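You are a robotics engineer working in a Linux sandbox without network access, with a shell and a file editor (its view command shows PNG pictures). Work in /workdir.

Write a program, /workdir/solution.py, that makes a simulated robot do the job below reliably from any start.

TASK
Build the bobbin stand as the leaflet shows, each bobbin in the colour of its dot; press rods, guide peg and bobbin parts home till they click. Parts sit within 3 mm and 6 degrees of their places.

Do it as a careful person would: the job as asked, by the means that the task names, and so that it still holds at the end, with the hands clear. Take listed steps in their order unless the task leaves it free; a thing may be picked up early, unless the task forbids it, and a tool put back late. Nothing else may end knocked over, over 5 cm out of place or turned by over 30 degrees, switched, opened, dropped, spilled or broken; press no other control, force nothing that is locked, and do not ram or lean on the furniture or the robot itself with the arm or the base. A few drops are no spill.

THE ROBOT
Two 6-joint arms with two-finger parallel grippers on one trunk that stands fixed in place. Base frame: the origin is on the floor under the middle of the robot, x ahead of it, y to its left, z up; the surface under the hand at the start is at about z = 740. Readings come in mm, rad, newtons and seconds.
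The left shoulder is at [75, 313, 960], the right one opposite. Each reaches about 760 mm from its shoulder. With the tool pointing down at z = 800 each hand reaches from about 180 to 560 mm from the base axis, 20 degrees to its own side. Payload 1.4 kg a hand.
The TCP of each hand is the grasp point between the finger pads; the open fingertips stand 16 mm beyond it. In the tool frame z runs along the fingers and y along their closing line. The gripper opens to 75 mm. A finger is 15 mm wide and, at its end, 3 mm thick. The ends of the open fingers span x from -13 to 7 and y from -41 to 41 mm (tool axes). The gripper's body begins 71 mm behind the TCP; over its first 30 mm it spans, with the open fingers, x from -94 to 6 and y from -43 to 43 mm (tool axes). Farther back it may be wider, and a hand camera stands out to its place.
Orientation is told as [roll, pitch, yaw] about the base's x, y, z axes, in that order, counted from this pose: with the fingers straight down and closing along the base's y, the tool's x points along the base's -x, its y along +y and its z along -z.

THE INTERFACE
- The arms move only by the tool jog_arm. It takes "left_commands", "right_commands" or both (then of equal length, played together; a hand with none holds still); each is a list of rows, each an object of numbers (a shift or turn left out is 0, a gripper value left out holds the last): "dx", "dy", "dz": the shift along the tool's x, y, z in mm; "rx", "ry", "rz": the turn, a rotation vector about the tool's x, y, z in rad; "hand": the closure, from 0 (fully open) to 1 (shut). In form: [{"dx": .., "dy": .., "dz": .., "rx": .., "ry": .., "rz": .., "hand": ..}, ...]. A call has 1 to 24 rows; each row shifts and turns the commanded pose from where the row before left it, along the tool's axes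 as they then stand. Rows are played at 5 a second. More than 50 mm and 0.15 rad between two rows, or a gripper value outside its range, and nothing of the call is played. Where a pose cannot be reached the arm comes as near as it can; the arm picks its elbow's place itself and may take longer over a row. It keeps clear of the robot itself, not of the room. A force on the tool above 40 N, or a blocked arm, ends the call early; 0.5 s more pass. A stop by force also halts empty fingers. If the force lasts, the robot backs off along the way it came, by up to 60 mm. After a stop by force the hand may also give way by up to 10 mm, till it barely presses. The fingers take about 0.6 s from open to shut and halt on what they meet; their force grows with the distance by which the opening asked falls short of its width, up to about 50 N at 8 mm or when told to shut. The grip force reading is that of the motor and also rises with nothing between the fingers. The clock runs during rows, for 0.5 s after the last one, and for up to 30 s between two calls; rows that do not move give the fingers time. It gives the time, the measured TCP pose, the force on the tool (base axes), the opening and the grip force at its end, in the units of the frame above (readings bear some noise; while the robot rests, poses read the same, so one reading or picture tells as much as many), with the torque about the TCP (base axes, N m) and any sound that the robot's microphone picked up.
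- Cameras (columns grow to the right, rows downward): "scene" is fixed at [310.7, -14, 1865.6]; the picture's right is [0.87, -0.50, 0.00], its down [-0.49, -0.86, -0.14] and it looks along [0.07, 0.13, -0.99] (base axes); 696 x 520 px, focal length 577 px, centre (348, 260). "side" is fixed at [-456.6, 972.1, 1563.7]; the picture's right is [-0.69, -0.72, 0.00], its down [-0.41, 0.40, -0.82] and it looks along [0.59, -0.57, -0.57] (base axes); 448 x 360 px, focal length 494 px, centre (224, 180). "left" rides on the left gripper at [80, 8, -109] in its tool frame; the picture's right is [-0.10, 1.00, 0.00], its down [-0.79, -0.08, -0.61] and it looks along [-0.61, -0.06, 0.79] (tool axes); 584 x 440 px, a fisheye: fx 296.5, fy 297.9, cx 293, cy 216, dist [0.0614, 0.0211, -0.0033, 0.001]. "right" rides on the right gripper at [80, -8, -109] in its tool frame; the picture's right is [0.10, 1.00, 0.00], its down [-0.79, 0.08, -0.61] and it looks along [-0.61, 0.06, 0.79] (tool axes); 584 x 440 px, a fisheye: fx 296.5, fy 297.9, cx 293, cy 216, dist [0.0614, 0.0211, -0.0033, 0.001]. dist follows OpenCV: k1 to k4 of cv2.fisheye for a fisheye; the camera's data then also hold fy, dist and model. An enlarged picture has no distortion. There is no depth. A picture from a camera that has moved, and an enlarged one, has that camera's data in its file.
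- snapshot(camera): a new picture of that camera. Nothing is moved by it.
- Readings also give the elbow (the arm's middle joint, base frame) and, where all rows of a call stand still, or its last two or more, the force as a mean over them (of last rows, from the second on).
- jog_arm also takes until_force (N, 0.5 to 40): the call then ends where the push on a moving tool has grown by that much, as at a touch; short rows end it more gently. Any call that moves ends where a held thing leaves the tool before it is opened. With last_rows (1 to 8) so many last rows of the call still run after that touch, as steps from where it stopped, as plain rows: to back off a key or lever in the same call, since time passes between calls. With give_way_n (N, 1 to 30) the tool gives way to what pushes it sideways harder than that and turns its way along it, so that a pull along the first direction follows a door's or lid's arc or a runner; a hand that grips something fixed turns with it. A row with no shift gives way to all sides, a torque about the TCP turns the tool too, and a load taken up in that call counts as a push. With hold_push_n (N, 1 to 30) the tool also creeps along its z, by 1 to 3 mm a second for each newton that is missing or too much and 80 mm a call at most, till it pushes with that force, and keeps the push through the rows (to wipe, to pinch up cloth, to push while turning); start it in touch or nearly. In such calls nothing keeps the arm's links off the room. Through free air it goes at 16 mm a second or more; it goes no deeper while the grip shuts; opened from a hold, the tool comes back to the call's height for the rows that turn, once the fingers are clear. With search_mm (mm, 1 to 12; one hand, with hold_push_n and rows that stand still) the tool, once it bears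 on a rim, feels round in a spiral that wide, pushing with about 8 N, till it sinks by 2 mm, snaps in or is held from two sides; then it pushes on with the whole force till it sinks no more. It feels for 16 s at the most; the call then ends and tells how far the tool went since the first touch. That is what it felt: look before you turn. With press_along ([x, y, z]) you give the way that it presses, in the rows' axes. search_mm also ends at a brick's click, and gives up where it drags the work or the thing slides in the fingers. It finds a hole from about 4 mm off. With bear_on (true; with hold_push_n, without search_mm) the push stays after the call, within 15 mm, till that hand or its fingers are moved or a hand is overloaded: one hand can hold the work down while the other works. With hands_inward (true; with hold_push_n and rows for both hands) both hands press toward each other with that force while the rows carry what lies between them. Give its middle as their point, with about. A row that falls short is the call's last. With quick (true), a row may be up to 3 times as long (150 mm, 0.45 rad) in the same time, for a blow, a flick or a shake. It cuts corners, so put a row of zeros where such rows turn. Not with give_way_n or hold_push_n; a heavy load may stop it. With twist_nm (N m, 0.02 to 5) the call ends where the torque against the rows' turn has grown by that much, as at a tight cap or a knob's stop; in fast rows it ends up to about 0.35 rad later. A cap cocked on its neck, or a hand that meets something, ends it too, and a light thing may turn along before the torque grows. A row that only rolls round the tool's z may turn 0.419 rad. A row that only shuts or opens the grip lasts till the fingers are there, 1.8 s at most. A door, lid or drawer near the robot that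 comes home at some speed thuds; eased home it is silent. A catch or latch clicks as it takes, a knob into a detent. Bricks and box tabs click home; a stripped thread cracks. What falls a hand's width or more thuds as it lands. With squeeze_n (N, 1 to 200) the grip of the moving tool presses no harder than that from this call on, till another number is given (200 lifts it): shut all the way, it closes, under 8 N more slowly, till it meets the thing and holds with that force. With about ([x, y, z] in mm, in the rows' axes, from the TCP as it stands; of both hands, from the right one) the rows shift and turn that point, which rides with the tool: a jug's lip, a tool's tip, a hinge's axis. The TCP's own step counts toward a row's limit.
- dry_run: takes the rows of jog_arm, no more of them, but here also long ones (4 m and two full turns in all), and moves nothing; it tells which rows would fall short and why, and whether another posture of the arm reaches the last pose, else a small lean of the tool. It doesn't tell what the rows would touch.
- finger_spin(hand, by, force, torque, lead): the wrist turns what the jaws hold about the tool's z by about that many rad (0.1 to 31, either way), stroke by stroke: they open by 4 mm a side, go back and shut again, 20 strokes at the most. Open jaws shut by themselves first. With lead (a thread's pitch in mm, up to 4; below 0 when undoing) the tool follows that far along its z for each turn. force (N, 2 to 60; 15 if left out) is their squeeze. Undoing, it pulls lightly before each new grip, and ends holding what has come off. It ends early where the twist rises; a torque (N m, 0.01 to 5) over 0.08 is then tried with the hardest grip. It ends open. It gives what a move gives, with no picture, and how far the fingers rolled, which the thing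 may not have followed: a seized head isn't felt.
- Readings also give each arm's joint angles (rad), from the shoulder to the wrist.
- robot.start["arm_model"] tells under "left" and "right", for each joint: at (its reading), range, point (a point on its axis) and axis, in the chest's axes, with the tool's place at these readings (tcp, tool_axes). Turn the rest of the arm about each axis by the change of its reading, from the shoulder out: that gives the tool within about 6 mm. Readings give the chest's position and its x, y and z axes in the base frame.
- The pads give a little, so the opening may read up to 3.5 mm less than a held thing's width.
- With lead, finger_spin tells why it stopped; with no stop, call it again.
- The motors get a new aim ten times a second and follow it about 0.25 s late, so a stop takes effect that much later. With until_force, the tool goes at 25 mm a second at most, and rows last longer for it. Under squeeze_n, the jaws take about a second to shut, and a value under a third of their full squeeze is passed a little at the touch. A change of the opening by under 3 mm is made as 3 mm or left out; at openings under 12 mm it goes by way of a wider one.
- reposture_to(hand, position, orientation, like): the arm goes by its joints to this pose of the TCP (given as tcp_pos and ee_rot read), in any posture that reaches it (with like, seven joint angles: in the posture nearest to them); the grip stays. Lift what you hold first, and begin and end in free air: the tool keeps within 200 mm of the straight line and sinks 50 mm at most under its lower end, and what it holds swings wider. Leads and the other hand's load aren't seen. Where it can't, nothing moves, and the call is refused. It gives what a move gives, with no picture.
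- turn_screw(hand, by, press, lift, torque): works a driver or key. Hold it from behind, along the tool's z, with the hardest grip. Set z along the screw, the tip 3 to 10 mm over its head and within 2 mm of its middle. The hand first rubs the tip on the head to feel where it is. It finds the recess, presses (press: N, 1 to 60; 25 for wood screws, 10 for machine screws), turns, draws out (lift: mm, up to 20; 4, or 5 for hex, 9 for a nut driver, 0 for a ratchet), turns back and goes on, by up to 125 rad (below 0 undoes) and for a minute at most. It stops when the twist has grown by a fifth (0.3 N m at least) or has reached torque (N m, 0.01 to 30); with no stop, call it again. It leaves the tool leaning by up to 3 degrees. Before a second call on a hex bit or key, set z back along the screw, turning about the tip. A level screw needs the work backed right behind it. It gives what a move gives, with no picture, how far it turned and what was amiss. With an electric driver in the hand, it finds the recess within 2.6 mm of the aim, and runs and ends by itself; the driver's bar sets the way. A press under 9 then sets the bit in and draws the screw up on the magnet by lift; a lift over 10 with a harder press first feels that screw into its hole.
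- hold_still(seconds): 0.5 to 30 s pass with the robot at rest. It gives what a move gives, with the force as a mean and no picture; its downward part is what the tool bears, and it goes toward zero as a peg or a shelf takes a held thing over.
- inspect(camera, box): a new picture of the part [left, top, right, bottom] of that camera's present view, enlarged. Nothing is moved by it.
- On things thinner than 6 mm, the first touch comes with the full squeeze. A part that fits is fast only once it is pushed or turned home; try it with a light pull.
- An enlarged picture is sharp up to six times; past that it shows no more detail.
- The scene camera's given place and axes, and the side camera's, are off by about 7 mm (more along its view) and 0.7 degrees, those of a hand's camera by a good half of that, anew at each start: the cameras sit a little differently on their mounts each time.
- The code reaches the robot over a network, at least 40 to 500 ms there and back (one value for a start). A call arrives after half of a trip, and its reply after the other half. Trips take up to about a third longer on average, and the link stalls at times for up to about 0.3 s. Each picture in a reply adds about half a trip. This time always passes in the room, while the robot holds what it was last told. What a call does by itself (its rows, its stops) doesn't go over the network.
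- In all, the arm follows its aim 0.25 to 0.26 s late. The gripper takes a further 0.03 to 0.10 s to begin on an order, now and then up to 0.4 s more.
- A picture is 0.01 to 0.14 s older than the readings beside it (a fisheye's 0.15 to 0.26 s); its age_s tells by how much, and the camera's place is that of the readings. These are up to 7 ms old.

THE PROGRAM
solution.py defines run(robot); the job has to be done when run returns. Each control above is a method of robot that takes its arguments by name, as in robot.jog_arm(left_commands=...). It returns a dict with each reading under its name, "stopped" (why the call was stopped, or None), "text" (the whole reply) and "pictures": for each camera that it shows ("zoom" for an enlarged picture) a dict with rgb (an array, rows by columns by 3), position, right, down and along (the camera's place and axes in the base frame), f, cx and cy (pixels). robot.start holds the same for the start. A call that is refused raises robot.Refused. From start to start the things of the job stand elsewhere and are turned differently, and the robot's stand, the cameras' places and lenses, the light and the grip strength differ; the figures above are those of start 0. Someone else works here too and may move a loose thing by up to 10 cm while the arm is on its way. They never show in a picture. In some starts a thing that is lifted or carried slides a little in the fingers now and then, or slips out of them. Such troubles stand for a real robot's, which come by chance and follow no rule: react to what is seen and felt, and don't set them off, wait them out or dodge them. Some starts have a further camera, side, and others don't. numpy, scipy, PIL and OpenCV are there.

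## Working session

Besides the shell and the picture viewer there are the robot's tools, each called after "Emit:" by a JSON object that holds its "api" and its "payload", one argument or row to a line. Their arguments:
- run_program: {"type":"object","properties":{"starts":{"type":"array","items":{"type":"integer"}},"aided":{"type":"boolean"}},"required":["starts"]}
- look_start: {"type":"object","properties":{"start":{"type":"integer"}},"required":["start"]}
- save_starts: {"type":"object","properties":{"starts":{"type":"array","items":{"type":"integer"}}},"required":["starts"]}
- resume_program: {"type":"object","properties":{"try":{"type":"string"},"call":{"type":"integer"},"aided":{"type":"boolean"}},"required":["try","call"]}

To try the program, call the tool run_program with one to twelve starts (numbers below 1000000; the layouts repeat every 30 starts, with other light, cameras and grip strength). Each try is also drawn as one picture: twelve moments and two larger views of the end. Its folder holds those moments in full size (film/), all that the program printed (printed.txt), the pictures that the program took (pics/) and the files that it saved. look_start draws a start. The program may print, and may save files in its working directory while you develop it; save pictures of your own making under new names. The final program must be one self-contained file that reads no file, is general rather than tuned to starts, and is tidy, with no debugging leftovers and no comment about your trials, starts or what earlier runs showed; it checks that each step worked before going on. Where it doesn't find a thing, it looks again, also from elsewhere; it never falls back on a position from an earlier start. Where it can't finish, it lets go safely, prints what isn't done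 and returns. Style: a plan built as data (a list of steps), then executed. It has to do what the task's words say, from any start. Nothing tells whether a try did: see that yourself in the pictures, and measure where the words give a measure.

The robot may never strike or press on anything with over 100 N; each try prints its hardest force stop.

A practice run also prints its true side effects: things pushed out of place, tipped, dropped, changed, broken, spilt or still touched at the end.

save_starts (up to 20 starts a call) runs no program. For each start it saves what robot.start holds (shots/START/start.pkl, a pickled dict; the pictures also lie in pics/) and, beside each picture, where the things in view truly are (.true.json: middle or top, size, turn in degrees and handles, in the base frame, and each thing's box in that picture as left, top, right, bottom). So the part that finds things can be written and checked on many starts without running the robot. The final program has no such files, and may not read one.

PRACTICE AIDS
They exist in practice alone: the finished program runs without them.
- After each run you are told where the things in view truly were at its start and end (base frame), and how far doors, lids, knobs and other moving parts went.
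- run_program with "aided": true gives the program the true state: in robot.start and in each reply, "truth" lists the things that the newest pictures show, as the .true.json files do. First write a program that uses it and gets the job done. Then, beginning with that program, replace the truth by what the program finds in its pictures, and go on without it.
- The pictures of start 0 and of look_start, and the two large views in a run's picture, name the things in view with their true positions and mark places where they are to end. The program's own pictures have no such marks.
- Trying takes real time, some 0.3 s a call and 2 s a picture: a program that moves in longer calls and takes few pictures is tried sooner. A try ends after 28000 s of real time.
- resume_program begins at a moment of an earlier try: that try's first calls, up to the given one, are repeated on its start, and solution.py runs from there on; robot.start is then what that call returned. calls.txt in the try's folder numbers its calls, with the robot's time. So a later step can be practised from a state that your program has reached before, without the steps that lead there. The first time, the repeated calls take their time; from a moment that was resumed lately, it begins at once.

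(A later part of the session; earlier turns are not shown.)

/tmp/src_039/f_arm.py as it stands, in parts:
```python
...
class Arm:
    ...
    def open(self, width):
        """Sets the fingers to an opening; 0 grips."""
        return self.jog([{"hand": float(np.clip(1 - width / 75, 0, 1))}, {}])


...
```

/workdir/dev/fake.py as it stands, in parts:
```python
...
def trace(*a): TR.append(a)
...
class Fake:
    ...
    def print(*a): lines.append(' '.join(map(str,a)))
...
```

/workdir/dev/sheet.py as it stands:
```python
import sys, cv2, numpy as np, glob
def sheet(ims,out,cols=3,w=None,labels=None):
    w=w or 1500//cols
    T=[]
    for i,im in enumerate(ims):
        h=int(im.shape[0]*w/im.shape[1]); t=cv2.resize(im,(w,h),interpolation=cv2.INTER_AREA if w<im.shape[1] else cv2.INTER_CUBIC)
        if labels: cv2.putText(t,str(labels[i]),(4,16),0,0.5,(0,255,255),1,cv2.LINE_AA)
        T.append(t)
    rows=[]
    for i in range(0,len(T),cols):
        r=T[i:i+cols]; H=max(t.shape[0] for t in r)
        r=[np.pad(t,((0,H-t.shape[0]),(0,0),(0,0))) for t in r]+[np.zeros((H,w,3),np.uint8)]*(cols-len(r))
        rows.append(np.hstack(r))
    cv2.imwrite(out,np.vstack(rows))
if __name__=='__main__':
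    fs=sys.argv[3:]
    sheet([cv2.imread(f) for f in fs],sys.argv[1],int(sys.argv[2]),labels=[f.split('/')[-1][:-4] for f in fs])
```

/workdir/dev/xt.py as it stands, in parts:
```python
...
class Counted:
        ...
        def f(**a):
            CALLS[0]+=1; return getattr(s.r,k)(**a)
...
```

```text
truly, at the start (base frame, mm): bobbin stand plank middle [423.0, -10.0, 755.0], turned -3.0 degrees; orange bobbin whorl middle [253.0, 467.0, 760.0], turned 85.0 degrees; teal bobbin whorl middle [420.0, 311.0, 760.0], turned 4.0 degrees; purple bobbin whorl middle [355.0, 409.0, 760.0], turned 122.0 degrees; beech top rail middle [404.0, -280.0, 756.0], turned -86.0 degrees; white guide peg middle [321.0, -188.0, 755.0], turned -62.0 degrees; steel bobbin rod middle [493.0, -193.0, 820.0], turned -86.0 degrees; orange bobbin core middle [235.0, -264.0, 763.0], turned 5.0 degrees; orange bobbin end middle [266.0, 293.0, 761.0], turned 88.0 degrees; steel bobbin rod middle [497.0, -243.0, 820.0], turned -86.0 degrees; teal bobbin core middle [279.0, -378.0, 763.0], turned -22.0 degrees; teal bobbin end middle [522.0, 410.0, 761.0], turned -115.0 degrees; steel bobbin rod middle [501.0, -293.0, 820.0], turned -86.0 degrees; purple bobbin core middle [313.0, -239.0, 762.0], turned -177.0 degrees; purple bobbin end middle [233.0, 373.0, 761.0], turned 82.0 degrees; bobbin end tray middle [385.0, 385.0, 748.0], turned -96.0 degrees
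truly, at the end (base frame, mm): bobbin stand plank middle [422.0, -10.0, 755.0], turned -3.0 degrees; orange bobbin whorl middle [336.0, 10.0, 784.0], turned 116.0 degrees; teal bobbin whorl middle [423.0, 6.0, 784.0], turned -72.0 degrees; purple bobbin whorl middle [511.0, 2.0, 784.0], turned -4.0 degrees; beech top rail middle [404.0, -280.0, 756.0], turned -86.0 degrees; white guide peg middle [464.0, -52.0, 787.0], turned -131.0 degrees; steel bobbin rod middle [335.0, 10.0, 826.0], turned -43.0 degrees; orange bobbin core middle [336.0, 10.0, 823.0], turned -105.0 degrees; orange bobbin end middle [181.0, 214.0, 755.0], turned -35.0 degrees; steel bobbin rod middle [423.0, 6.0, 826.0], turned -53.0 degrees; teal bobbin core middle [423.0, 6.0, 823.0], turned -118.0 degrees; teal bobbin end middle [423.0, 6.0, 863.0], turned 33.0 degrees; steel bobbin rod middle [511.0, 2.0, 826.0], turned -53.0 degrees; purple bobbin core middle [511.0, 2.0, 823.0], turned -48.0 degrees; purple bobbin end middle [511.0, 2.0, 863.0], turned -45.0 degrees; bobbin core tray middle [379.0, -282.0, 755.0], turned -86.0 degrees
seated guide peg True 312
seated rod True 368
seated rod True 445
seated rod True 528
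seated purple whorl False 597
seated teal whorl False 659
seated orange whorl False 730
Trying again: a move was stopped: stopped in row 19 (right hand): the arm was blocked; the commanded pose is now the measured one.
Trying again: the purple core is not where it was.
seated purple core True 861
seated teal core True 960
seated orange core True 1077
seated purple end True 1191
Trying again: something is in the way of the left hand.
Trying again: the teal end is not to be seen in the fingers.
Trying again: the teal end is not to be seen in the fingers.
Trying again: something is in the way of the left hand.
Trying again: something is in the way of the left hand.
seated teal end False 2882
Trying again: the orange end catches on its way down.
Trying again: the orange end is not to be found.
Trying again: the orange end is not to be found.
Trying again: the orange end is not to be found.
Trying again: the orange end is not to be found.
Trying again: the orange end is not to be found.
Trying again: the orange end is not to be found.
Trying again: the orange end is not to be found.
Trying again: the orange end is not to be found.
Trying again: the orange end is not to be found.
Trying again: the orange end is not to be found.
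Trying again: the orange end is not to be found.
Trying again: the orange end is not to be found.
Trying again: the orange end is not to be found.
Giving up: too many attempts have failed.
Not done: the orange end is not fitted.
Not done: the rail is not fitted.
Not done: the teal end is in its place but has not clicked.

start 10: the program ran to its end; ended at 2062 s after 1017 calls; force stops 0; side effects: none; picture: runs/039_start10/film.png
truly, at the start (base frame, mm): bobbin stand plank middle [392.0, 65.0, 755.0], turned -22.0 degrees; orange bobbin whorl middle [272.0, 415.0, 760.0], turned -55.0 degrees; teal bobbin whorl middle [490.0, 298.0, 760.0], turned 101.0 degrees; purple bobbin whorl middle [414.0, 405.0, 760.0], turned -22.0 degrees; beech top rail middle [419.0, -263.0, 756.0], turned -93.0 degrees; white guide peg middle [565.0, -437.0, 749.0], turned 90.0 degrees; steel bobbin rod middle [518.0, -188.0, 820.0], turned -93.0 degrees; orange bobbin core middle [295.0, -260.0, 763.0], turned -33.0 degrees; orange bobbin end middle [247.0, 273.0, 761.0], turned 77.0 degrees; steel bobbin rod middle [515.0, -238.0, 820.0], turned -93.0 degrees; teal bobbin core middle [236.0, -347.0, 781.0], turned -45.0 degrees; teal bobbin end middle [544.0, 413.0, 761.0], turned 98.0 degrees; steel bobbin rod middle [512.0, -288.0, 820.0], turned -93.0 degrees; purple bobbin core middle [341.0, -171.0, 763.0], turned -90.0 degrees; purple bobbin end middle [397.0, 290.0, 762.0], turned -90.0 degrees; bobbin end tray middle [397.0, 350.0, 748.0], turned -90.0 degrees
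truly, at the end (base frame, mm): bobbin stand plank middle [391.0, 64.0, 755.0], turned -22.0 degrees; orange bobbin whorl middle [315.0, 112.0, 784.0], turned -11.0 degrees; teal bobbin whorl middle [397.0, 79.0, 784.0], turned 89.0 degrees; purple bobbin whorl middle [478.0, 47.0, 784.0], turned -154.0 degrees; beech top rail middle [397.0, 78.0, 898.0], turned 158.0 degrees; white guide peg middle [417.0, 10.0, 787.0], turned 49.0 degrees; steel bobbin rod middle [315.0, 111.0, 826.0], turned -51.0 degrees; orange bobbin core middle [315.0, 112.0, 823.0], turned -100.0 degrees; orange bobbin end middle [315.0, 112.0, 863.0], turned 165.0 degrees; steel bobbin rod middle [478.0, 46.0, 826.0], turned -52.0 degrees; teal bobbin core middle [397.0, 79.0, 823.0], turned -46.0 degrees; teal bobbin end middle [397.0, 79.0, 863.0], turned 40.0 degrees; steel bobbin rod middle [397.0, 79.0, 826.0], turned -51.0 degrees; purple bobbin core middle [478.0, 47.0, 823.0], turned -87.0 degrees; purple bobbin end middle [478.0, 47.0, 863.0], turned -89.0 degrees; bobbin end tray middle [397.0, 350.0, 748.0], turned -90.0 degrees
seated guide peg True 295
seated rod True 398
seated rod True 498
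seated rod True 598
seated purple whorl False 702
seated teal whorl False 798
Trying again: the orange whorl is not where it was.
seated orange whorl False 937
seated purple core True 1068
seated teal core True 1285
seated orange core True 1417
seated purple end True 1598
seated teal end True 1731
seated orange end True 1944
seated rail False 2045
The bobbin stand is built.

start 12: the program ran to its end; ended at 3413 s after 2266 calls; force stops 0; side effects: none; picture: runs/039_start12/film.png
truly, at the start (base frame, mm): bobbin stand plank middle [388.0, 120.0, 755.0], turned 142.0 degrees; orange bobbin whorl middle [236.0, 488.0, 760.0], turned 155.0 degrees; teal bobbin whorl middle [483.0, 341.0, 760.0], turned -105.0 degrees; purple bobbin whorl middle [396.0, 446.0, 760.0], turned 165.0 degrees; beech top rail middle [417.0, -239.0, 756.0], turned -84.0 degrees; white guide peg middle [301.0, -138.0, 758.0], turned -42.0 degrees; steel bobbin rod middle [504.0, -149.0, 820.0], turned -84.0 degrees; orange bobbin core middle [342.0, -182.0, 763.0], turned -45.0 degrees; orange bobbin end middle [220.0, 351.0, 761.0], turned 70.0 degrees; steel bobbin rod middle [509.0, -199.0, 820.0], turned -84.0 degrees; teal bobbin core middle [353.0, -246.0, 763.0], turned 43.0 degrees; teal bobbin end middle [481.0, 460.0, 762.0], turned -91.0 degrees; steel bobbin rod middle [514.0, -249.0, 820.0], turned -84.0 degrees; purple bobbin core middle [271.0, -311.0, 763.0], turned -7.0 degrees; purple bobbin end middle [347.0, 302.0, 761.0], turned -2.0 degrees; bobbin core tray middle [393.0, -241.0, 755.0], turned -84.0 degrees
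truly, at the end (base frame, mm): bobbin stand plank middle [377.0, 120.0, 755.0], turned 137.0 degrees; orange bobbin whorl middle [430.0, 48.0, 784.0], turned -104.0 degrees; teal bobbin whorl middle [366.0, 108.0, 784.0], turned -165.0 degrees; purple bobbin whorl middle [302.0, 168.0, 784.0], turned -72.0 degrees; beech top rail middle [366.0, 109.0, 898.0], turned -43.0 degrees; white guide peg middle [373.0, 179.0, 787.0], turned -34.0 degrees; steel bobbin rod middle [302.0, 168.0, 826.0], turned -44.0 degrees; orange bobbin core middle [430.0, 48.0, 823.0], turned -127.0 degrees; orange bobbin end middle [430.0, 48.0, 863.0], turned 99.0 degrees; steel bobbin rod middle [430.0, 48.0, 826.0], turned -53.0 degrees; teal bobbin core middle [366.0, 108.0, 823.0], turned -30.0 degrees; teal bobbin end middle [366.0, 108.0, 863.0], turned -39.0 degrees; steel bobbin rod middle [366.0, 108.0, 826.0], turned -44.0 degrees; purple bobbin core middle [302.0, 168.0, 823.0], turned -67.0 degrees; purple bobbin end middle [302.0, 169.0, 863.0], turned -160.0 degrees; bobbin end tray middle [375.0, 416.0, 748.0], turned -91.0 degrees
seated guide peg True 252
seated rod True 338
seated rod True 422
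seated rod True 509
seated orange whorl False 585
seated teal whorl False 664
seated purple whorl False 746
Trying again: a move was stopped: stopped in row 8 (right hand): the arm was blocked; the commanded pose is now the measured one.
seated purple core True 1056
seated teal core True 1156
seated orange end False 1587
seated teal end False 1993
Trying again: something is in the way of the left hand.
Trying again: something is in the way of the right hand.
seated purple end False 3239
Trying again: something is in the way of the left hand.
seated rail False 3401
Not done: the orange end is in its place but has not clicked.
Not done: the teal end is in its place but has not clicked.
Not done: the purple end is in its place but has not clicked.

start 14: the program ran to its end; ended at 3815 s after 2680 calls; force stops 0; side effects: none; picture: runs/039_start14/film.png
truly, at the start (base frame, mm): bobbin stand plank middle [407.0, 135.0, 755.0], turned -24.0 degrees; orange bobbin whorl middle [294.0, 503.0, 760.0], turned -76.0 degrees; teal bobbin whorl middle [533.0, 454.0, 760.0], turned -130.0 degrees; purple bobbin whorl middle [282.0, 341.0, 760.0], turned -36.0 degrees; beech top rail middle [417.0, -215.0, 756.0], turned -95.0 degrees; white guide peg middle [334.0, -122.0, 755.0], turned -151.0 degrees; steel bobbin rod middle [519.0, -144.0, 820.0], turned -95.0 degrees; orange bobbin core middle [327.0, -186.0, 763.0], turned 168.0 degrees; orange bobbin end middle [271.0, 588.0, 756.0], turned 0.0 degrees; steel bobbin rod middle [514.0, -194.0, 820.0], turned -95.0 degrees; teal bobbin core middle [361.0, -262.0, 763.0], turned 156.0 degrees; teal bobbin end middle [463.0, 560.0, 761.0], turned 33.0 degrees; steel bobbin rod middle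 [510.0, -244.0, 820.0], turned -95.0 degrees; purple bobbin core middle [270.0, -143.0, 763.0], turned 33.0 degrees; purple bobbin end middle [422.0, 421.0, 761.0], turned -123.0 degrees; bobbin end tray middle [388.0, 452.0, 748.0], turned -85.0 degrees
truly, at the end (base frame, mm): bobbin stand plank middle [405.0, 134.0, 755.0], turned -25.0 degrees; orange bobbin whorl middle [331.0, 186.0, 784.0], turned 112.0 degrees; teal bobbin whorl middle [412.0, 149.0, 784.0], turned 29.0 degrees; purple bobbin whorl middle [491.0, 111.0, 784.0], turned -79.0 degrees; beech top rail middle [412.0, 148.0, 898.0], turned -25.0 degrees; white guide peg middle [428.0, 79.0, 787.0], turned -125.0 degrees; steel bobbin rod middle [491.0, 111.0, 826.0], turned -79.0 degrees; orange bobbin core middle [331.0, 186.0, 823.0], turned 156.0 degrees; orange bobbin end middle [332.0, 186.0, 863.0], turned -117.0 degrees; steel bobbin rod middle [332.0, 185.0, 826.0], turned -43.0 degrees; teal bobbin core middle [412.0, 149.0, 823.0], turned -117.0 degrees; teal bobbin end middle [412.0, 149.0, 863.0], turned -24.0 degrees; steel bobbin rod middle [412.0, 148.0, 826.0], turned -45.0 degrees; purple bobbin core middle [491.0, 111.0, 823.0], turned 151.0 degrees; purple bobbin end middle [491.0, 111.0, 863.0], turned -114.0 degrees; bobbin core tray middle [392.0, -213.0, 755.0], turned -95.0 degrees
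seated guide peg True 378
seated rod True 460
seated rod True 543
seated rod True 607
seated purple whorl False 687
seated teal whorl False 759
seated orange whorl False 834
Trying again: a move was stopped: stopped in row 9 (right hand): the arm was blocked; the commanded pose is now the measured one.
seated teal core True 1036
seated orange core True 1161
Trying again: something is in the way of the left hand.
Trying again: something is in the way of the left hand.
Trying again: something is in the way of the left hand.
Trying again: something is in the way of the right hand.
Trying again: the purple end lies otherwise than it seemed.
Trying again: the purple end lies otherwise than it seemed.
Trying again: something is in the way of the right hand.
Trying again: something is in the way of the left hand.
Trying again: the purple end is not where it was.
seated purple end False 3530
seated teal end True 3646
seated orange end True 3743
seated rail False 3802
Not done: the purple end is in its place but has not clicked.

start 15: the program ran to its end; ended at 3075 s after 2376 calls; force stops 0; side effects: none; picture: runs/039_start15/film.png
truly, at the start (base frame, mm): bobbin stand plank middle [481.0, 59.0, 755.0], turned -38.0 degrees; orange bobbin whorl middle [349.0, 433.0, 760.0], turned -117.0 degrees; teal bobbin whorl middle [626.0, 375.0, 760.0], turned 150.0 degrees; purple bobbin whorl middle [472.0, 385.0, 760.0], turned -86.0 degrees; beech top rail middle [514.0, -310.0, 756.0], turned -84.0 degrees; white guide peg middle [573.0, -340.0, 755.0], turned 47.0 degrees; steel bobbin rod middle [600.0, -221.0, 820.0], turned -84.0 degrees; orange bobbin core middle [363.0, -236.0, 763.0], turned 5.0 degrees; orange bobbin end middle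 [344.0, 327.0, 761.0], turned -180.0 degrees; steel bobbin rod middle [605.0, -271.0, 820.0], turned -84.0 degrees; teal bobbin core middle [557.0, -251.0, 763.0], turned 153.0 degrees; teal bobbin end middle [582.0, 487.0, 761.0], turned -6.0 degrees; steel bobbin rod middle [610.0, -321.0, 820.0], turned -84.0 degrees; purple bobbin core middle [381.0, -413.0, 762.0], turned -7.0 degrees; purple bobbin end middle [480.0, 291.0, 761.0], turned -107.0 degrees; bobbin end tray middle [482.0, 375.0, 748.0], turned -89.0 degrees
truly, at the end (base frame, mm): bobbin stand plank middle [480.0, 59.0, 755.0], turned -38.0 degrees; orange bobbin whorl middle [421.0, 127.0, 784.0], turned 176.0 degrees; teal bobbin whorl middle [490.0, 72.0, 784.0], turned 164.0 degrees; purple bobbin whorl middle [559.0, 18.0, 784.0], turned -84.0 degrees; beech top rail middle [490.0, 72.0, 898.0], turned 142.0 degrees; white guide peg middle [490.0, 1.0, 787.0], turned -60.0 degrees; steel bobbin rod middle [559.0, 18.0, 826.0], turned -58.0 degrees; orange bobbin core middle [421.0, 127.0, 823.0], turned -3.0 degrees; orange bobbin end middle [421.0, 127.0, 863.0], turned -179.0 degrees; steel bobbin rod middle [490.0, 72.0, 826.0], turned -48.0 degrees; teal bobbin core middle [490.0, 72.0, 823.0], turned -126.0 degrees; teal bobbin end middle [490.0, 73.0, 863.0], turned 100.0 degrees; steel bobbin rod middle [421.0, 126.0, 826.0], turned -28.0 degrees; purple bobbin core middle [559.0, 18.0, 823.0], turned -170.0 degrees; purple bobbin end middle [559.0, 18.0, 863.0], turned -3.0 degrees; bobbin end tray middle [482.0, 375.0, 748.0], turned -89.0 degrees
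seated guide peg True 196
seated rod True 276
seated rod True 344
seated rod True 403
seated purple whorl False 478
seated teal whorl False 537
seated orange whorl False 599
Trying again: the purple core is not where it was.
seated purple core True 740
seated teal core True 841
seated orange core True 940
Trying again: something is in the way of the left hand.
Trying again: something is in the way of the right hand.
Trying again: the purple end lies otherwise than it seemed.
Trying again: something is in the way of the right hand.
Trying again: something is in the way of the left hand.
Trying again: the purple end lies otherwise than it seemed.
Trying again: something is in the way of the left hand.
seated purple end False 2465
seated teal end False 2783
Trying again: a move was stopped: stopped in row 4 (left hand): the held thing left the tool; the commanded pose is now the measured one.
seated orange end True 2970
seated rail False 3065
Not done: the purple end is in its place but has not clicked.
Not done: the teal end is in its place but has not clicked.

start 16: the program ran to its end; ended at 1961 s after 1499 calls; force stops 0; side effects: none; picture: runs/039_start16/film.png
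truly, at the start (base frame, mm): bobbin stand plank middle [430.0, 83.0, 755.0], turned -17.0 degrees; orange bobbin whorl middle [278.0, 522.0, 760.0], turned 159.0 degrees; teal bobbin whorl middle [525.0, 336.0, 760.0], turned 171.0 degrees; purple bobbin whorl middle [414.0, 519.0, 760.0], turned 147.0 degrees; beech top rail middle [427.0, -212.0, 756.0], turned -90.0 degrees; white guide peg middle [553.0, -310.0, 758.0], turned -161.0 degrees; steel bobbin rod middle [521.0, -131.0, 820.0], turned -90.0 degrees; orange bobbin core middle [284.0, -262.0, 763.0], turned -11.0 degrees; orange bobbin end middle [309.0, 421.0, 761.0], turned -75.0 degrees; steel bobbin rod middle [521.0, -181.0, 820.0], turned -90.0 degrees; teal bobbin core middle [476.0, -220.0, 762.0], turned -46.0 degrees; teal bobbin end middle [544.0, 499.0, 761.0], turned 94.0 degrees; steel bobbin rod middle [522.0, -231.0, 820.0], turned -90.0 degrees; purple bobbin core middle [381.0, -219.0, 763.0], turned 155.0 degrees; purple bobbin end middle [387.0, 359.0, 761.0], turned 69.0 degrees; bobbin core tray middle [402.0, -212.0, 755.0], turned -90.0 degrees
truly, at the end (base frame, mm): bobbin stand plank middle [429.0, 82.0, 755.0], turned -17.0 degrees; orange bobbin whorl middle [349.0, 123.0, 784.0], turned -1.0 degrees; teal bobbin whorl middle [434.0, 98.0, 784.0], turned -30.0 degrees; purple bobbin whorl middle [518.0, 72.0, 784.0], turned 57.0 degrees; beech top rail middle [433.0, 98.0, 898.0], turned -17.0 degrees; white guide peg middle [460.0, 32.0, 787.0], turned -124.0 degrees; steel bobbin rod middle [350.0, 123.0, 826.0], turned -47.0 degrees; orange bobbin core middle [349.0, 123.0, 823.0], turned -47.0 degrees; orange bobbin end middle [349.0, 123.0, 863.0], turned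 -132.0 degrees; steel bobbin rod middle [518.0, 73.0, 826.0], turned -56.0 degrees; teal bobbin core middle [434.0, 98.0, 823.0], turned -76.0 degrees; teal bobbin end middle [434.0, 98.0, 863.0], turned 99.0 degrees; steel bobbin rod middle [434.0, 98.0, 826.0], turned -57.0 degrees; purple bobbin core middle [518.0, 72.0, 823.0], turned -126.0 degrees; purple bobbin end middle [518.0, 73.0, 863.0], turned 115.0 degrees; bobbin core tray middle [401.0, -212.0, 755.0], turned -90.0 degrees
seated guide peg True 255
seated rod True 338
seated rod True 398
seated rod True 476
seated purple whorl False 537
seated teal whorl False 604
seated orange whorl False 670
seated purple core True 786
seated teal core True 875
seated orange core True 972
Trying again: something is in the way of the left hand.
Trying again: the purple end is not where it was.
seated purple end False 1680
seated teal end True 1777
seated orange end True 1874
seated rail False 1950
Not done: the purple end is in its place but has not clicked.

start 17: the program ran to its end; ended at 2629 s after 2140 calls; force stops 0; side effects: none; picture: runs/039_start17/film.png
truly, at the start (base frame, mm): bobbin stand plank middle [488.0, -75.0, 755.0], turned 50.0 degrees; orange bobbin whorl middle [338.0, 347.0, 760.0], turned 133.0 degrees; teal bobbin whorl middle [544.0, 226.0, 760.0], turned -85.0 degrees; purple bobbin whorl middle [451.0, 358.0, 760.0], turned -37.0 degrees; beech top rail middle [467.0, -403.0, 756.0], turned -87.0 degrees; white guide peg middle [359.0, -323.0, 755.0], turned -130.0 degrees; steel bobbin rod middle [557.0, -317.0, 820.0], turned -87.0 degrees; orange bobbin core middle [517.0, -405.0, 762.0], turned 49.0 degrees; orange bobbin end middle [298.0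, 219.0, 761.0], turned -175.0 degrees; steel bobbin rod middle [560.0, -367.0, 820.0], turned -87.0 degrees; teal bobbin core middle [386.0, -506.0, 763.0], turned 82.0 degrees; teal bobbin end middle [612.0, 370.0, 756.0], turned 36.0 degrees; steel bobbin rod middle [563.0, -417.0, 820.0], turned -87.0 degrees; purple bobbin core middle [292.0, -330.0, 763.0], turned 12.0 degrees; purple bobbin end middle [453.0, 177.0, 761.0], turned -92.0 degrees; bobbin core tray middle [442.0, -404.0, 755.0], turned -87.0 degrees
truly, at the end (base frame, mm): bobbin stand plank middle [487.0, -75.0, 755.0], turned 51.0 degrees; orange bobbin whorl middle [419.0, -133.0, 784.0], turned 116.0 degrees; teal bobbin whorl middle [474.0, -65.0, 784.0], turned -103.0 degrees; purple bobbin whorl middle [530.0, 3.0, 784.0], turned -92.0 degrees; beech top rail middle [474.0, -65.0, 898.0], turned 51.0 degrees; white guide peg middle [546.0, -66.0, 787.0], turned 6.0 degrees; steel bobbin rod middle [474.0, -65.0, 826.0], turned -59.0 degrees; orange bobbin core middle [419.0, -133.0, 823.0], turned -75.0 degrees; orange bobbin end middle [418.0, -133.0, 863.0], turned 22.0 degrees; steel bobbin rod middle [530.0, 3.0, 826.0], turned -59.0 degrees; teal bobbin core middle [474.0, -65.0, 823.0], turned 136.0 degrees; teal bobbin end middle [474.0, -65.0, 863.0], turned -20.0 degrees; steel bobbin rod middle [419.0, -133.0, 826.0], turned -51.0 degrees; purple bobbin core middle [530.0, 3.0, 823.0], turned 180.0 degrees; purple bobbin end middle [530.0, 3.0, 863.0], turned 51.0 degrees; bobbin end tray middle [434.0, 277.0, 748.0], turned -85.0 degrees
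Trying again: something is in the way of the right hand.
seated guide peg True 264
seated rod True 340
seated rod True 384
seated rod True 442
seated orange whorl False 504
seated purple whorl False 562
seated teal whorl False 621
seated purple core True 710
seated teal core True 791
seated orange core True 893
Trying again: something is in the way of the right hand.
seated orange end False 1389
seated purple end False 1751
Trying again: the teal end is not to be seen in the fingers.
Trying again: the teal end lies otherwise than it seemed.
Trying again: something is in the way of the right hand.
seated teal end False 2565
seated rail False 2618
Not done: the orange end is in its place but has not clicked.
Not done: the purple end is in its place but has not clicked.
Not done: the teal end is in its place but has not clicked.

start 18: the program ran to its end; ended at 2959 s after 1869 calls; force stops 0; side effects: none; picture: runs/039_start18/film.png
truly, at the start (base frame, mm): bobbin stand plank middle [314.0, -2.0, 755.0], turned -67.0 degrees; orange bobbin whorl middle [265.0, 328.0, 760.0], turned 7.0 degrees; teal bobbin whorl middle [450.0, 310.0, 760.0], turned -115.0 degrees; purple bobbin whorl middle [342.0, 373.0, 760.0], turned -87.0 degrees; beech top rail middle [345.0, -342.0, 756.0], turned -86.0 degrees; white guide peg middle [306.0, -346.0, 755.0], turned 2.0 degrees; steel bobbin rod middle [434.0, -255.0, 820.0], turned -86.0 degrees; orange bobbin core middle [380.0, -346.0, 762.0], turned 168.0 degrees; orange bobbin end middle [258.0, 223.0, 761.0], turned 57.0 degrees; steel bobbin rod middle [438.0, -305.0, 820.0], turned -86.0 degrees; teal bobbin core middle [183.0, -377.0, 763.0], turned -8.0 degrees; teal bobbin end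 middle [438.0, 418.0, 761.0], turned 55.0 degrees; steel bobbin rod middle [442.0, -354.0, 820.0], turned -86.0 degrees; purple bobbin core middle [420.0, -439.0, 763.0], turned 82.0 degrees; purple bobbin end middle [347.0, 268.0, 762.0], turned -87.0 degrees; bobbin core tray middle [320.0, -343.0, 755.0], turned -86.0 degrees
truly, at the end (base frame, mm): bobbin stand plank middle [313.0, -3.0, 755.0], turned -67.0 degrees; orange bobbin whorl middle [294.0, 85.0, 784.0], turned 60.0 degrees; teal bobbin whorl middle [328.0, 3.0, 784.0], turned 32.0 degrees; purple bobbin whorl middle [363.0, -77.0, 784.0], turned -75.0 degrees; beech top rail middle [328.0, 3.0, 898.0], turned 113.0 degrees; white guide peg middle [294.0, -59.0, 787.0], turned -96.0 degrees; steel bobbin rod middle [328.0, 4.0, 826.0], turned -37.0 degrees; orange bobbin core middle [294.0, 85.0, 823.0], turned -77.0 degrees; orange bobbin end middle [294.0, 85.0, 863.0], turned -176.0 degrees; steel bobbin rod middle [294.0, 85.0, 826.0], turned -17.0 degrees; teal bobbin core middle [328.0, 3.0, 823.0], turned 79.0 degrees; teal bobbin end middle [328.0, 3.0, 863.0], turned -13.0 degrees; steel bobbin rod middle [363.0, -77.0, 826.0], turned -51.0 degrees; purple bobbin core middle [363.0, -77.0, 823.0], turned -72.0 degrees; purple bobbin end middle [362.0, -77.0, 863.0], turned 101.0 degrees; bobbin core tray middle [320.0, -343.0, 755.0], turned -86.0 degrees
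Trying again: there is no way to take the guide peg.
seated guide peg True 381
seated rod True 470
seated rod True 564
seated rod True 663
Trying again: the purple whorl is not where it was.
Trying again: a move was stopped: stopped in row 14 (left hand): the held thing left the tool; the commanded pose is now the measured one.
Trying again: the left arm fell short.
seated purple whorl False 852
seated teal whorl False 919
seated orange whorl False 983
Trying again: the orange core is not where it was.
seated orange core True 1159
seated purple core True 1261
Trying again: there is no way to take the teal core.
Trying again: there is no way to take the teal core.
Trying again: there is no way to take the teal core.
seated teal core True 1542
Trying again: something is in the way of the left hand.
seated purple end False 2344
seated teal end True 2459
seated orange end False 2875
seated rail False 2945
Not done: the purple end is in its place but has not clicked.
Not done: the orange end is in its place but has not clicked.

start 19: the program ran to its end; ended at 3040 s after 2011 calls; force stops 0; side effects: none; picture: runs/039_start19/film.png
truly, at the start (base frame, mm): bobbin stand plank middle [530.0, 104.0, 755.0], turned -73.0 degrees; orange bobbin whorl middle [323.0, 495.0, 760.0], turned 99.0 degrees; teal bobbin whorl middle [585.0, 361.0, 760.0], turned 36.0 degrees; purple bobbin whorl middle [469.0, 517.0, 760.0], turned -133.0 degrees; beech top rail middle [525.0, -245.0, 756.0], turned -106.0 degrees; white guide peg middle [368.0, -276.0, 755.0], turned 76.0 degrees; steel bobbin rod middle [639.0, -193.0, 820.0], turned -106.0 degrees; orange bobbin core middle [379.0, -149.0, 763.0], turned -14.0 degrees; orange bobbin end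 middle [341.0, 346.0, 761.0], turned 154.0 degrees; steel bobbin rod middle [625.0, -241.0, 820.0], turned -106.0 degrees; teal bobbin core middle [445.0, -285.0, 763.0], turned -28.0 degrees; teal bobbin end middle [579.0, 513.0, 761.0], turned -20.0 degrees; steel bobbin rod middle [611.0, -290.0, 820.0], turned -106.0 degrees; purple bobbin core middle [482.0, -133.0, 763.0], turned 41.0 degrees; purple bobbin end middle [464.0, 377.0, 762.0], turned -92.0 degrees; bobbin end tray middle [466.0, 437.0, 748.0], turned -92.0 degrees
truly, at the end (base frame, mm): bobbin stand plank middle [515.0, 85.0, 755.0], turned -79.0 degrees; orange bobbin whorl middle [514.0, 174.0, 784.0], turned 16.0 degrees; teal bobbin whorl middle [531.0, 87.0, 784.0], turned -20.0 degrees; purple bobbin whorl middle [547.0, 2.0, 784.0], turned 164.0 degrees; beech top rail middle [531.0, 88.0, 898.0], turned -79.0 degrees; white guide peg middle [484.0, 34.0, 787.0], turned 142.0 degrees; steel bobbin rod middle [514.0, 174.0, 826.0], turned -49.0 degrees; orange bobbin core middle [514.0, 174.0, 823.0], turned -148.0 degrees; orange bobbin end middle [514.0, 174.0, 863.0], turned 129.0 degrees; steel bobbin rod middle [531.0, 88.0, 826.0], turned -59.0 degrees; teal bobbin core middle [531.0, 87.0, 823.0], turned -61.0 degrees; teal bobbin end middle [531.0, 87.0, 863.0], turned -57.0 degrees; steel bobbin rod middle [547.0, 1.0, 826.0], turned -79.0 degrees; purple bobbin core middle [547.0, 2.0, 823.0], turned 172.0 degrees; purple bobbin end middle [547.0, 2.0, 863.0], turned -40.0 degrees; bobbin end tray middle [466.0, 438.0, 748.0], turned -92.0 degrees
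seated guide peg True 287
seated rod True 379
seated rod True 459
seated rod True 527
seated purple whorl False 611
seated teal whorl False 684
seated orange whorl False 762
Trying again: jog_arm was refused: row 16 steps farther than a row can; nothing moved.
seated orange core True 890
Trying again: a move was stopped: stopped in row 9 (right hand): the arm was blocked; the commanded pose is now the measured one.
seated teal core True 1034
seated purple core True 1132
Trying again: the left arm cannot reach there.
Trying again: the left arm cannot reach there.
Trying again: something is in the way of the right hand.
Trying again: something is in the way of the right hand.
seated purple end False 2688
seated teal end True 2800
seated orange end True 2927
seated rail False 3027
Not done: the purple end is in its place but has not clicked.
```

```bash
cd /workdir
for d in runs/039_start*; do python - $d <<'E'
import sys,re
d=sys.argv[1]; cur=None; out=[]
for l in open(d+'/trace.txt'):
    if not l.startswith('FACT') or 'none' in l: continue
    w=l.split(); col,tag,flip,rel,h=w[1],w[2],w[4],float(w[6]),float(w[8])
    if col!=cur: cur=col; out.append(f"\n{d[10:]} {col[0]} flip{flip}:")
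    if tag=='bear4': out.append(f"{rel:.0f}"+(f"(h{h:.0f})" if h>1.5 else ''))
    elif tag=='pressed': out.append('CLICK' if w[-1]=='True' else f'p{h:.0f}')
    elif tag=='turned@3': out.append('~')
print(' '.join(out),end='')
E
done
```

```text
tart10 p flip0: 38 -4(h5) CLICK 
tart10 t flip0: -5(h6) CLICK 
tart10 o flip0: 32 -28 -5(h6) CLICK
tart12 o flip1: -17 ~ 11 ~ 38 ~ -24 ~ -11 -7 0 12 3 16 29 42 -35 -42 
tart12 t flip1: -23 -20 -14 -8 1 12 24 36 -43 -31 -19 -7 
tart12 p flip1: 32 ~ -30 ~ -2 ~ 26 ~ -36 -19 -13 -6 0 12 25 33 -45 -33 -18 41 18 13 7 18 12 7 0 -13 -25 -24 -36 43 -21 -14 -7 0 13 25 38 -40 -27 -15 -3
tart14 p flip1: 30 ~ -32 ~ -4 ~ 24 ~ 34 -31 -21 -13 -27 -19 -13 -7 0 12 21 ~ -40 ~ -12 ~ -13 ~ 15 15 -45 -44 -20 -13 -8 0 -7 5 17 29 ~ 1 ~ -12 -1 ~ 28 ~ -35 ~ 1 ~ 30 -29 -20 -13 -7 0 -16 -3 10 23 35 20 32 p0 31 ~ -33 p0 -33 p0 -34 ~ -7 ~ 18 ~ -45 -21 -14 -8 -1 11 -32 -19 -7 5 18 42 ~ 14 ~ -9 ~ -36 ~ 25 21 14 7 0 -12 -24 -36 41 29 16 5 
tart14 t flip0: 5(h5) CLICK 
tart14 o flip0: -3(h6) CLICK
tart15 p flip1: 38 20 13 8 0 -12 -24 -25 -36 42 31 -28 -20 -13 -28 -20 -13 -6 1 13 25 17 29 41 33 23 18 11 42 -20 -12 -6 0 9 19 31 43 -35 -24 -13 
tart15 t flip1: -15 ~ 13 ~ 41 ~ -21 ~ -9 0 13 3 16 29 44 -34 -43 
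tart15 o flip0: 4(h5) CLICK
tart16 p flip1: -7 ~ 21 ~ -41 ~ -44 ~ -17 -12 -8 0 -1 11 24 36 -41 42 -10 ~ -37 ~ 30 ~ 28 ~ -1 21 9 -3 -14 -26 -21 -33 
tart16 t flip0: 38 ~ -25 ~ -5(h3) CLICK 
tart16 o flip0: 5(h6) CLICK
tart17 o flip1: 29 ~ -34 ~ -6 ~ 22 ~ 43 -38 -20 -13 -7 -11 -7 -1 11 17 ~ -45 ~ -18 ~ 5 ~ -5 1 14 26 -3 10 25 38 7 
tart17 p flip1: -8 ~ 20 ~ 42 ~ -34 ~ -6 0 -2 9 21 33 28 40 -37 
tart17 t flip1: 28 -33 -20 -13 -31 -19 -13 -6 3 33 38 -19 36 -25 -21 39 19 13 7 -1 -13 -25 -37 40 28 36 24
tart18 p flip1: 44 -21 -14 -8 0 11 22 33 34 -44 -33 -22 -13 -7 0 12 24 36 -42 -29 -17 -5 
tart18 t flip0: -2(h5) CLICK 
tart18 o flip1: -23 -21 -13 -7 0 11 23 35 -43 -31 -20 -9
tart19 p flip1: -43 ~ -15 ~ 13 ~ 17 ~ 44 40 -20 -12 -7 -22 -13 -7 0 11 21 ~ -42 ~ 44 ~ -18 ~ 4 5 34 36 -25 44 -20 -14 -7 -1 -9 5(h3) p0 29 ~ 1 ~ -27 -15 ~ 13 ~ 40 ~ -22 ~ -14 -7 0 12 24 11 22 34 -44 -32 
tart19 t flip0: 3(h6) CLICK 
tart19 o flip0: 7(h6) CLICK
tart3 o flip0: 6(h6) CLICK 
tart3 t flip1: -26 -20 -13 -6 0 12 25 37 26 39 -39 -27 
tart3 p flip1: 14 ~ 42 ~ -21 ~ 8 ~ 30 35 -26 -43 -21 -14 -8 0 12 4(h5) p0 16 28 41 -37(h3) -28
tart6 o flip1: -5 0 12 25 37 -40 -27 -14 -17 
tart6 t flip1: 2 ~ 31 ~ -32 ~ -3 ~ 12 42 -41 -20 -13 -7 1 -16 -4 8 22 ~ -39 ~ -37 ~ -10 ~ 13 12 34 30 -30 34 -27 -20 -13 -8 -30 -19 -17 ~ 11 ~ 39 ~ -23 ~ 5 35 39 -21 -35 -21 -13 -8 -1 6 ~ -22 ~ 41 ~ 13 ~ -16 -39 35 18 12 7 12 7(h2) 0 -12 -24(h3) p1 -37 ~ 25 ~ -2 ~ -30 ~ -32 28 21 15 35 21 11 7 1 -11 3 -6 ~ 20 ~ -43 ~ -16 ~ 11 41 -5 ~ 22 ~ 44 ~ -19 ~ 9 37(h2) p2 37 -24 -20 -13 -8 -1 9 20 30 40 -34 ~ -19 ~ -6 ~ -2 ~ 6 19 29 43 -44 -32 -18 -12 -6 -3 -3 -1 7 4 4 8 ~ 35 ~ -28 ~ -2 ~ 24 -36 -22 -13 -8
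tart8 p flip0: 0(h5) CLICK 
tart8 t flip0: -5(h5) CLICK 
tart8 o flip1: -29 ~ -1 ~ 27 ~ -36 ~ -13 -24 -20 -13 -8 0 12 24 28 39 -41 -32 -22
tart9 p flip0: 4(h6) CLICK 
tart9 t flip1: 40 ~ -23 ~ 5 ~ 33 ~ 38 -22 -13 -8 0 -12 0 11 23 4 32 p0 30 p0 28 p0 -30 p0 -28 p0 -27 p0 38 ~ -23 ~ 5 ~ 27 ~ 29 -31 -40 -20 -13 -7 0 12 4 16 28 41 ~ 13 ~ -15 ~ -43 ~ 19 13 8 0 16 4 -8 -19 -31 -14 -27
```

```bash
cd /workdir
ls runs/039_start8 | grep -v -e '^c[0-9]' -e '^v[0-9]'; ls runs/039_start8/pics | wc -l; grep -n -e '^===' -e 'pic [0-9]' runs/039_start8/trace.txt | sed -n '/core/,$p' | awk '/===/{printf "\n%s",$0;next}{printf " %s",$3}' | cut -c1-200; grep -n "^CORE\b\|^CORE =" -A3 src/b_shapes.py; for s in 8 10 16; do grep FACT runs/039_start$s/trace.txt | grep flip.0 | cut -c1-120; done
```

```text
calls.txt
film
film.png
pics
printed.txt
solution.py
trace.txt
1002

559:=== orange core right -1.27 -20 70 seat 885.3 59 60 61 62 63 64 65
623:=== teal core right -0.69 -20 70 seat 1015.7 66 67 68 69 70 71 72
683:=== purple core left -0.49 26 25 seat 1114.5 73 74 75 76 77 78 79
748:=== purple end left -0.13 23 25 seat 1228.9 80 81 82 83 84 85 86 87
818:=== teal end left -0.12 7 15 seat 1356.1 88 89 90 91 92 93 94 95
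890:=== orange end left -0.06 10 15 seat 1479.9 96 97 98 99 100 101 102 103 104 105 106 107 108 109 110 111 112 113 114 115 116 117 118 119 120 121 122 123 124 125 126 127 128 129 130 131 132 133 134 
1261:=== rail left -0.55 45 45 seat 2045.6 137 138 139 140 141 142 143 144
178:CORE = (Shape().turned((11.5, 0), (12, 0.5), (12, 69.5), (11.5, 70)).turned((15.9, 8), (16.55, 8.7), (16.55, 61.3), (15.9, 62))
179-        .circles((12, 0.5), (8.6, 0), (15.9, 8), (15.9, 62), (12, 69.5), (8.6, 70)))
FACT purple bear4 flip 0 rel 0.0 h 5.0 corez 0.0 yaws -45.0 162.0 72.0 tilt 0 0 read 4.7 False
FACT purple pressed flip 0 rel 0.0 h 0.0 corez 0.0 yaws -45.0 162.0 72.0 tilt 0 0 read -0.3 True
FACT teal bear4 flip 0 rel -5.0 h 5.0 corez 0.0 yaws -179.0 -136.0 39.0 tilt 0 1 read 4.6 False
FACT teal pressed flip 0 rel -5.0 h 0.0 corez 0.0 yaws -179.0 -136.0 39.0 tilt 0 0 read -0.3 True
FACT purple bear4 flip 0 rel 38.0 h 0.0 corez 0.0 yaws -136.0 -68.0 -120.0 tilt 0 0 read -0.1 False
FACT purple turned@13 flip 0 rel -22.0 h 13.0 corez 0.0 yaws -136.0 -68.0 -90.0 tilt 0 0 read 12.9 False
FACT purple bear4 flip 0 rel -4.0 h 5.0 corez 0.0 yaws -154.0 -86.0 -90.0 tilt 0 0 read 5.1 False
FACT purple pressed flip 0 rel -2.0 h 0.0 corez 0.0 yaws -154.0 -87.0 -89.0 tilt 1 1 read 0.2 True
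FACT teal bear4 flip 0 rel -5.0 h 6.0 corez 0.0 yaws 89.0 -46.0 39.0 tilt 0 0 read 5.2 False
FACT teal pressed flip 0 rel -5.0 h 0.0 corez 0.0 yaws 89.0 -46.0 39.0 tilt 0 0 read -0.0 True
FACT orange bear4 flip 0 rel 32.0 h 0.0 corez 0.0 yaws 4.0 -85.0 127.0 tilt 0 0 read -0.0 False
FACT orange turned@13 flip 0 rel -28.0 h 12.0 corez 0.0 yaws 4.0 -85.0 157.0 tilt 0 0 read 12.2 False
FACT orange bear4 flip 0 rel -28.0 h 0.0 corez 0.0 yaws 4.0 -85.0 157.0 tilt 0 0 read 0.3 False
FACT orange turned@13 flip 0 rel -20.0 h 14.0 corez 0.0 yaws 4.0 -85.0 165.0 tilt 0 0 read 14.2 False
FACT orange bear4 flip 0 rel -5.0 h 6.0 corez 0.0 yaws -10.0 -100.0 165.0 tilt 0 1 read 5.5 False
FACT orange pressed flip 0 rel -5.0 h 0.0 corez 0.0 yaws -11.0 -100.0 165.0 tilt 0 0 read -0.3 True
FACT teal bear4 flip 0 rel 38.0 h 0.0 corez 0.0 yaws -38.0 -84.0 44.0 tilt 0 0 read 0.2 False
FACT teal turned@3 flip 0 rel -25.0 h 3.0 corez 0.0 yaws -38.0 -84.0 71.0 tilt 0 0 read 2.6 False
FACT teal bear4 flip 0 rel -25.0 h 0.0 corez 0.0 yaws -38.0 -84.0 71.0 tilt 0 0 read 0.1 False
FACT teal turned@3 flip 0 rel -5.0 h 3.0 corez 0.0 yaws -30.0 -76.0 99.0 tilt 0 0 read 3.6 False
FACT teal bear4 flip 0 rel -5.0 h 3.0 corez 0.0 yaws -30.0 -76.0 99.0 tilt 0 0 read 4.2 False
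FACT teal pressed flip 0 rel -6.0 h 0.0 corez 0.0 yaws -30.0 -76.0 98.0 tilt 0 0 read 0.8 True
FACT orange bear4 flip 0 rel 5.0 h 6.0 corez 0.0 yaws -2.0 -47.0 -132.0 tilt 0 0 read 5.5 False
FACT orange pressed flip 0 rel 4.0 h 0.0 corez 0.0 yaws -2.0 -47.0 -133.0 tilt 0 0 read -0.3 True
```

```bash
cd /workdir && cd runs/039_start8 && ls v06[0-2]* v06[6-9]* v07[3-6]* v143* v144*; ls pics | sed -n '1,6p'; grep -n "inspect" calls.txt | tail -5; ls pics | tail -8; cat pics/$(ls pics | grep json | tail -1)
```

```text
v060_sharpen.jpg
v061_feel.jpg
v062_feel.jpg
v066_sharpen.jpg
v067_sharpen.jpg
v068_feel.jpg
v069_feel.jpg
v073_sharpen.jpg
v074_sharpen.jpg
v075_feel.jpg
v076_feel.jpg
v143_measure.jpg
v144_measure.jpg
000_left.json
000_left.png
000_right.json
000_right.png
000_scene.json
000_scene.png
1222:1222 2097.9 s inspect
1237:1237 2126.1 s inspect
1239:1239 2127.3 s inspect
1244:1244 2134.7 s inspect
1246:1246 2135.9 s inspect
996_right.json
996_right.png
997_left.json
997_left.png
998_zoom.json
998_zoom.png
999_right.json
999_right.png
{"position": [483.3, -120.6, 916.6], "right": [-0.9795, -0.1904, -0.0658], "down": [-0.0281, -0.194, 0.9806], "along": [-0.1994, 0.9623, 0.1847], "f": 296.5, "cx": 293.0, "cy": 216.0, "fy": 297.9, "dist": [0.0614, 0.0211, -0.0033, 0.001], "model": "fisheye", "age_s": 0.229}
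```

View /workdir/runs/039_start8/film.png

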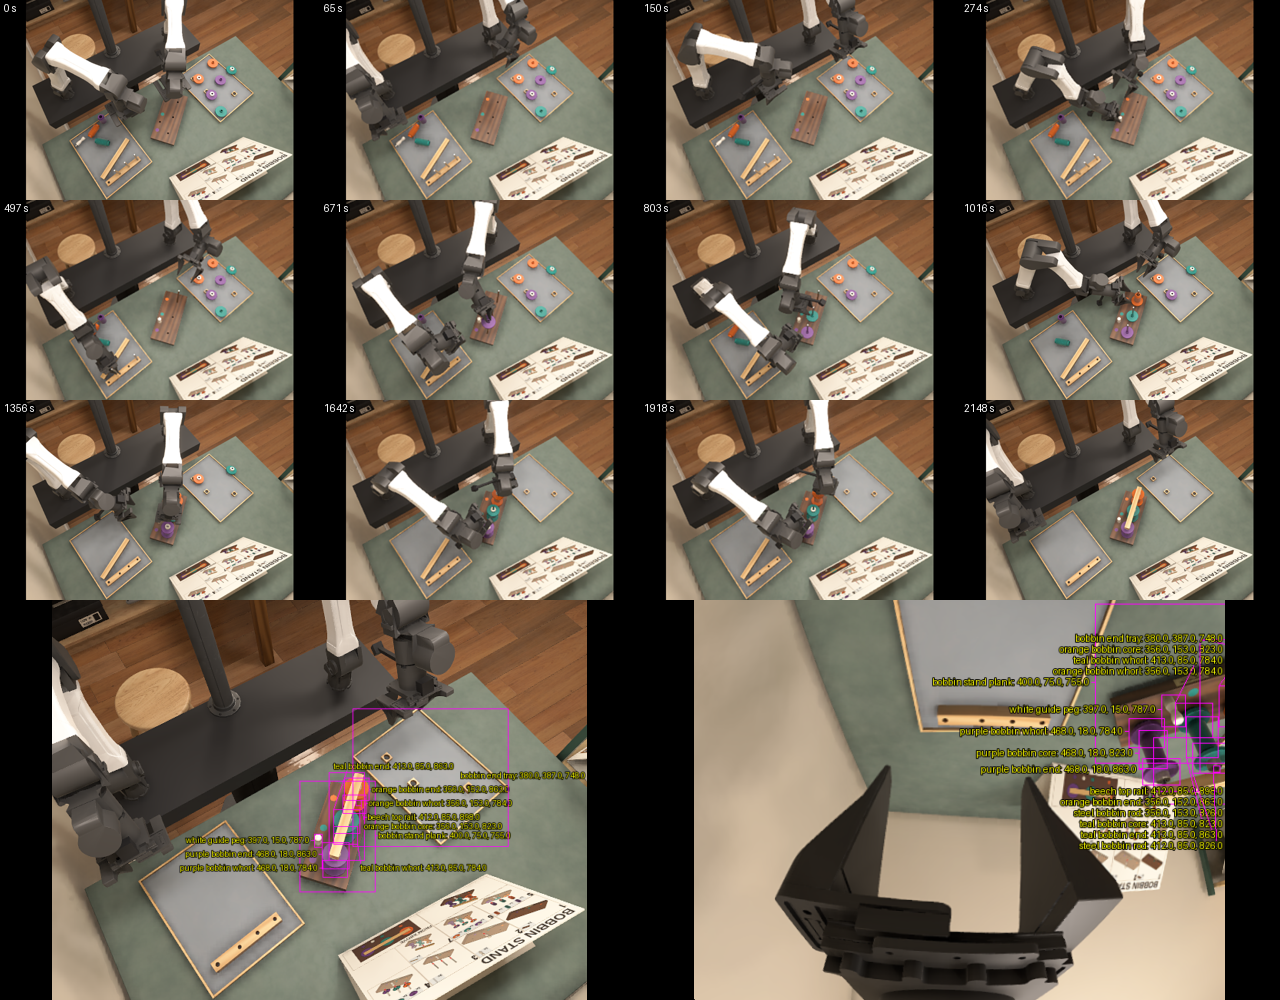

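```bash
cd /workdir && cat > dev/pics.py <<'E'
import re,glob,os
def pics(run):
    """(call, time, file) of every picture"""
    fs=sorted((f for f in glob.glob(f'/workdir/runs/{run}/pics/*.png') if not os.path.basename(f).startswith('000')),key=lambda f:int(os.path.basename(f).split('_')[0]))
    return {int(os.path.basename(f).split('_')[0]):f for f in fs}
def times(run):
    return {int(l.split()[0]):(float(l.split()[1]),l.split()[3]) for l in open(f'/workdir/runs/{run}/calls.txt') if l[0].isdigit()}
E
python - <<'E'
import sys; sys.path.insert(0,'/workdir/dev')
from pics import *
P=pics('039_start8'); T=times('039_start8')
print(len(P),max(P),sum(v[1] in('inspect','snapshot') for v in T.values()))
print([(k,T[k][0],P[k].split('/')[-1]) for k in P if 885<T[k][0]<1230 and 'zoom' in P[k]])
E
```

```text
497 1302 497Traceback (most recent call last):
  File "<stdin>", line 5, in <module>
KeyError: 1253
```

```bash
cd /workdir && cat > dev/pics.py <<'E'
import re,glob,os
def pics(run):
    """(call, time, file) of every picture"""
    fs=sorted((f for f in glob.glob(f'/workdir/runs/{run}/pics/*.png') if not os.path.basename(f).startswith('000')),key=lambda f:int(os.path.basename(f).split('_')[0]))
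    cs=[(int(l.split()[0]),float(l.split()[1])) for l in open(f'/workdir/runs/{run}/calls.txt') if l[0].isdigit() and l.split()[3] in ('inspect','snapshot')]
    return [(*c,f) for c,f in zip(cs,fs)]
E
python - <<'E'
import sys; sys.path.insert(0,'/workdir/dev')
from pics import *
print([(c,t,f.split('/')[-1]) for c,t,f in pics('039_start8') if 885<t<1230 and 'zoom' in f])
E
```

```text
[(480, 886.3, '524_zoom.png'), (482, 887.5, '526_zoom.png'), (488, 900.4, '532_zoom.png'), (490, 902.4, '534_zoom.png'), (497, 911.0, '541_zoom.png'), (502, 928.1, '546_zoom.png'), (504, 931.5, '548_zoom.png'), (506, 932.7, '550_zoom.png'), (509, 936.1, '554_zoom.png'), (511, 937.3, '556_zoom.png'), (519, 955.6, '564_zoom.png'), (521, 956.7, '566_zoom.png'), (549, 1026.1, '595_zoom.png'), (551, 1028.0, '597_zoom.png'), (557, 1035.8, '603_zoom.png'), (559, 1041.8, '605_zoom.png'), (561, 1044.5, '607_zoom.png'), (563, 1045.7, '609_zoom.png'), (566, 1049.2, '612_zoom.png'), (568, 1050.3, '614_zoom.png'), (581, 1077.3, '628_zoom.png'), (583, 1078.5, '630_zoom.png'), (607, 1133.9, '654_zoom.png'), (609, 1135.9, '656_zoom.png'), (622, 1151.9, '669_zoom.png'), (624, 1156.5, '671_zoom.png'), (627, 1164.4, '674_zoom.png'), (629, 1165.5, '676_zoom.png'), (632, 1169.2, '679_zoom.png'), (634, 1170.5, '681_zoom.png'), (642, 1185.7, '690_zoom.png'), (644, 1186.9, '692_zoom.png')]
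```

```bash
cd /workdir/runs/039_start8/pics && python /workdir/dev/sheet.py /tmp/s.png 3 526_zoom.png 541_zoom.png 564_zoom.png 597_zoom.png 605_zoom.png 628_zoom.png; python -c "
import cv2;print(cv2.imread('526_zoom.png').shape,cv2.imread('/tmp/s.png').shape)"
```

```text
(584, 584, 3) (1000, 1500, 3)
```

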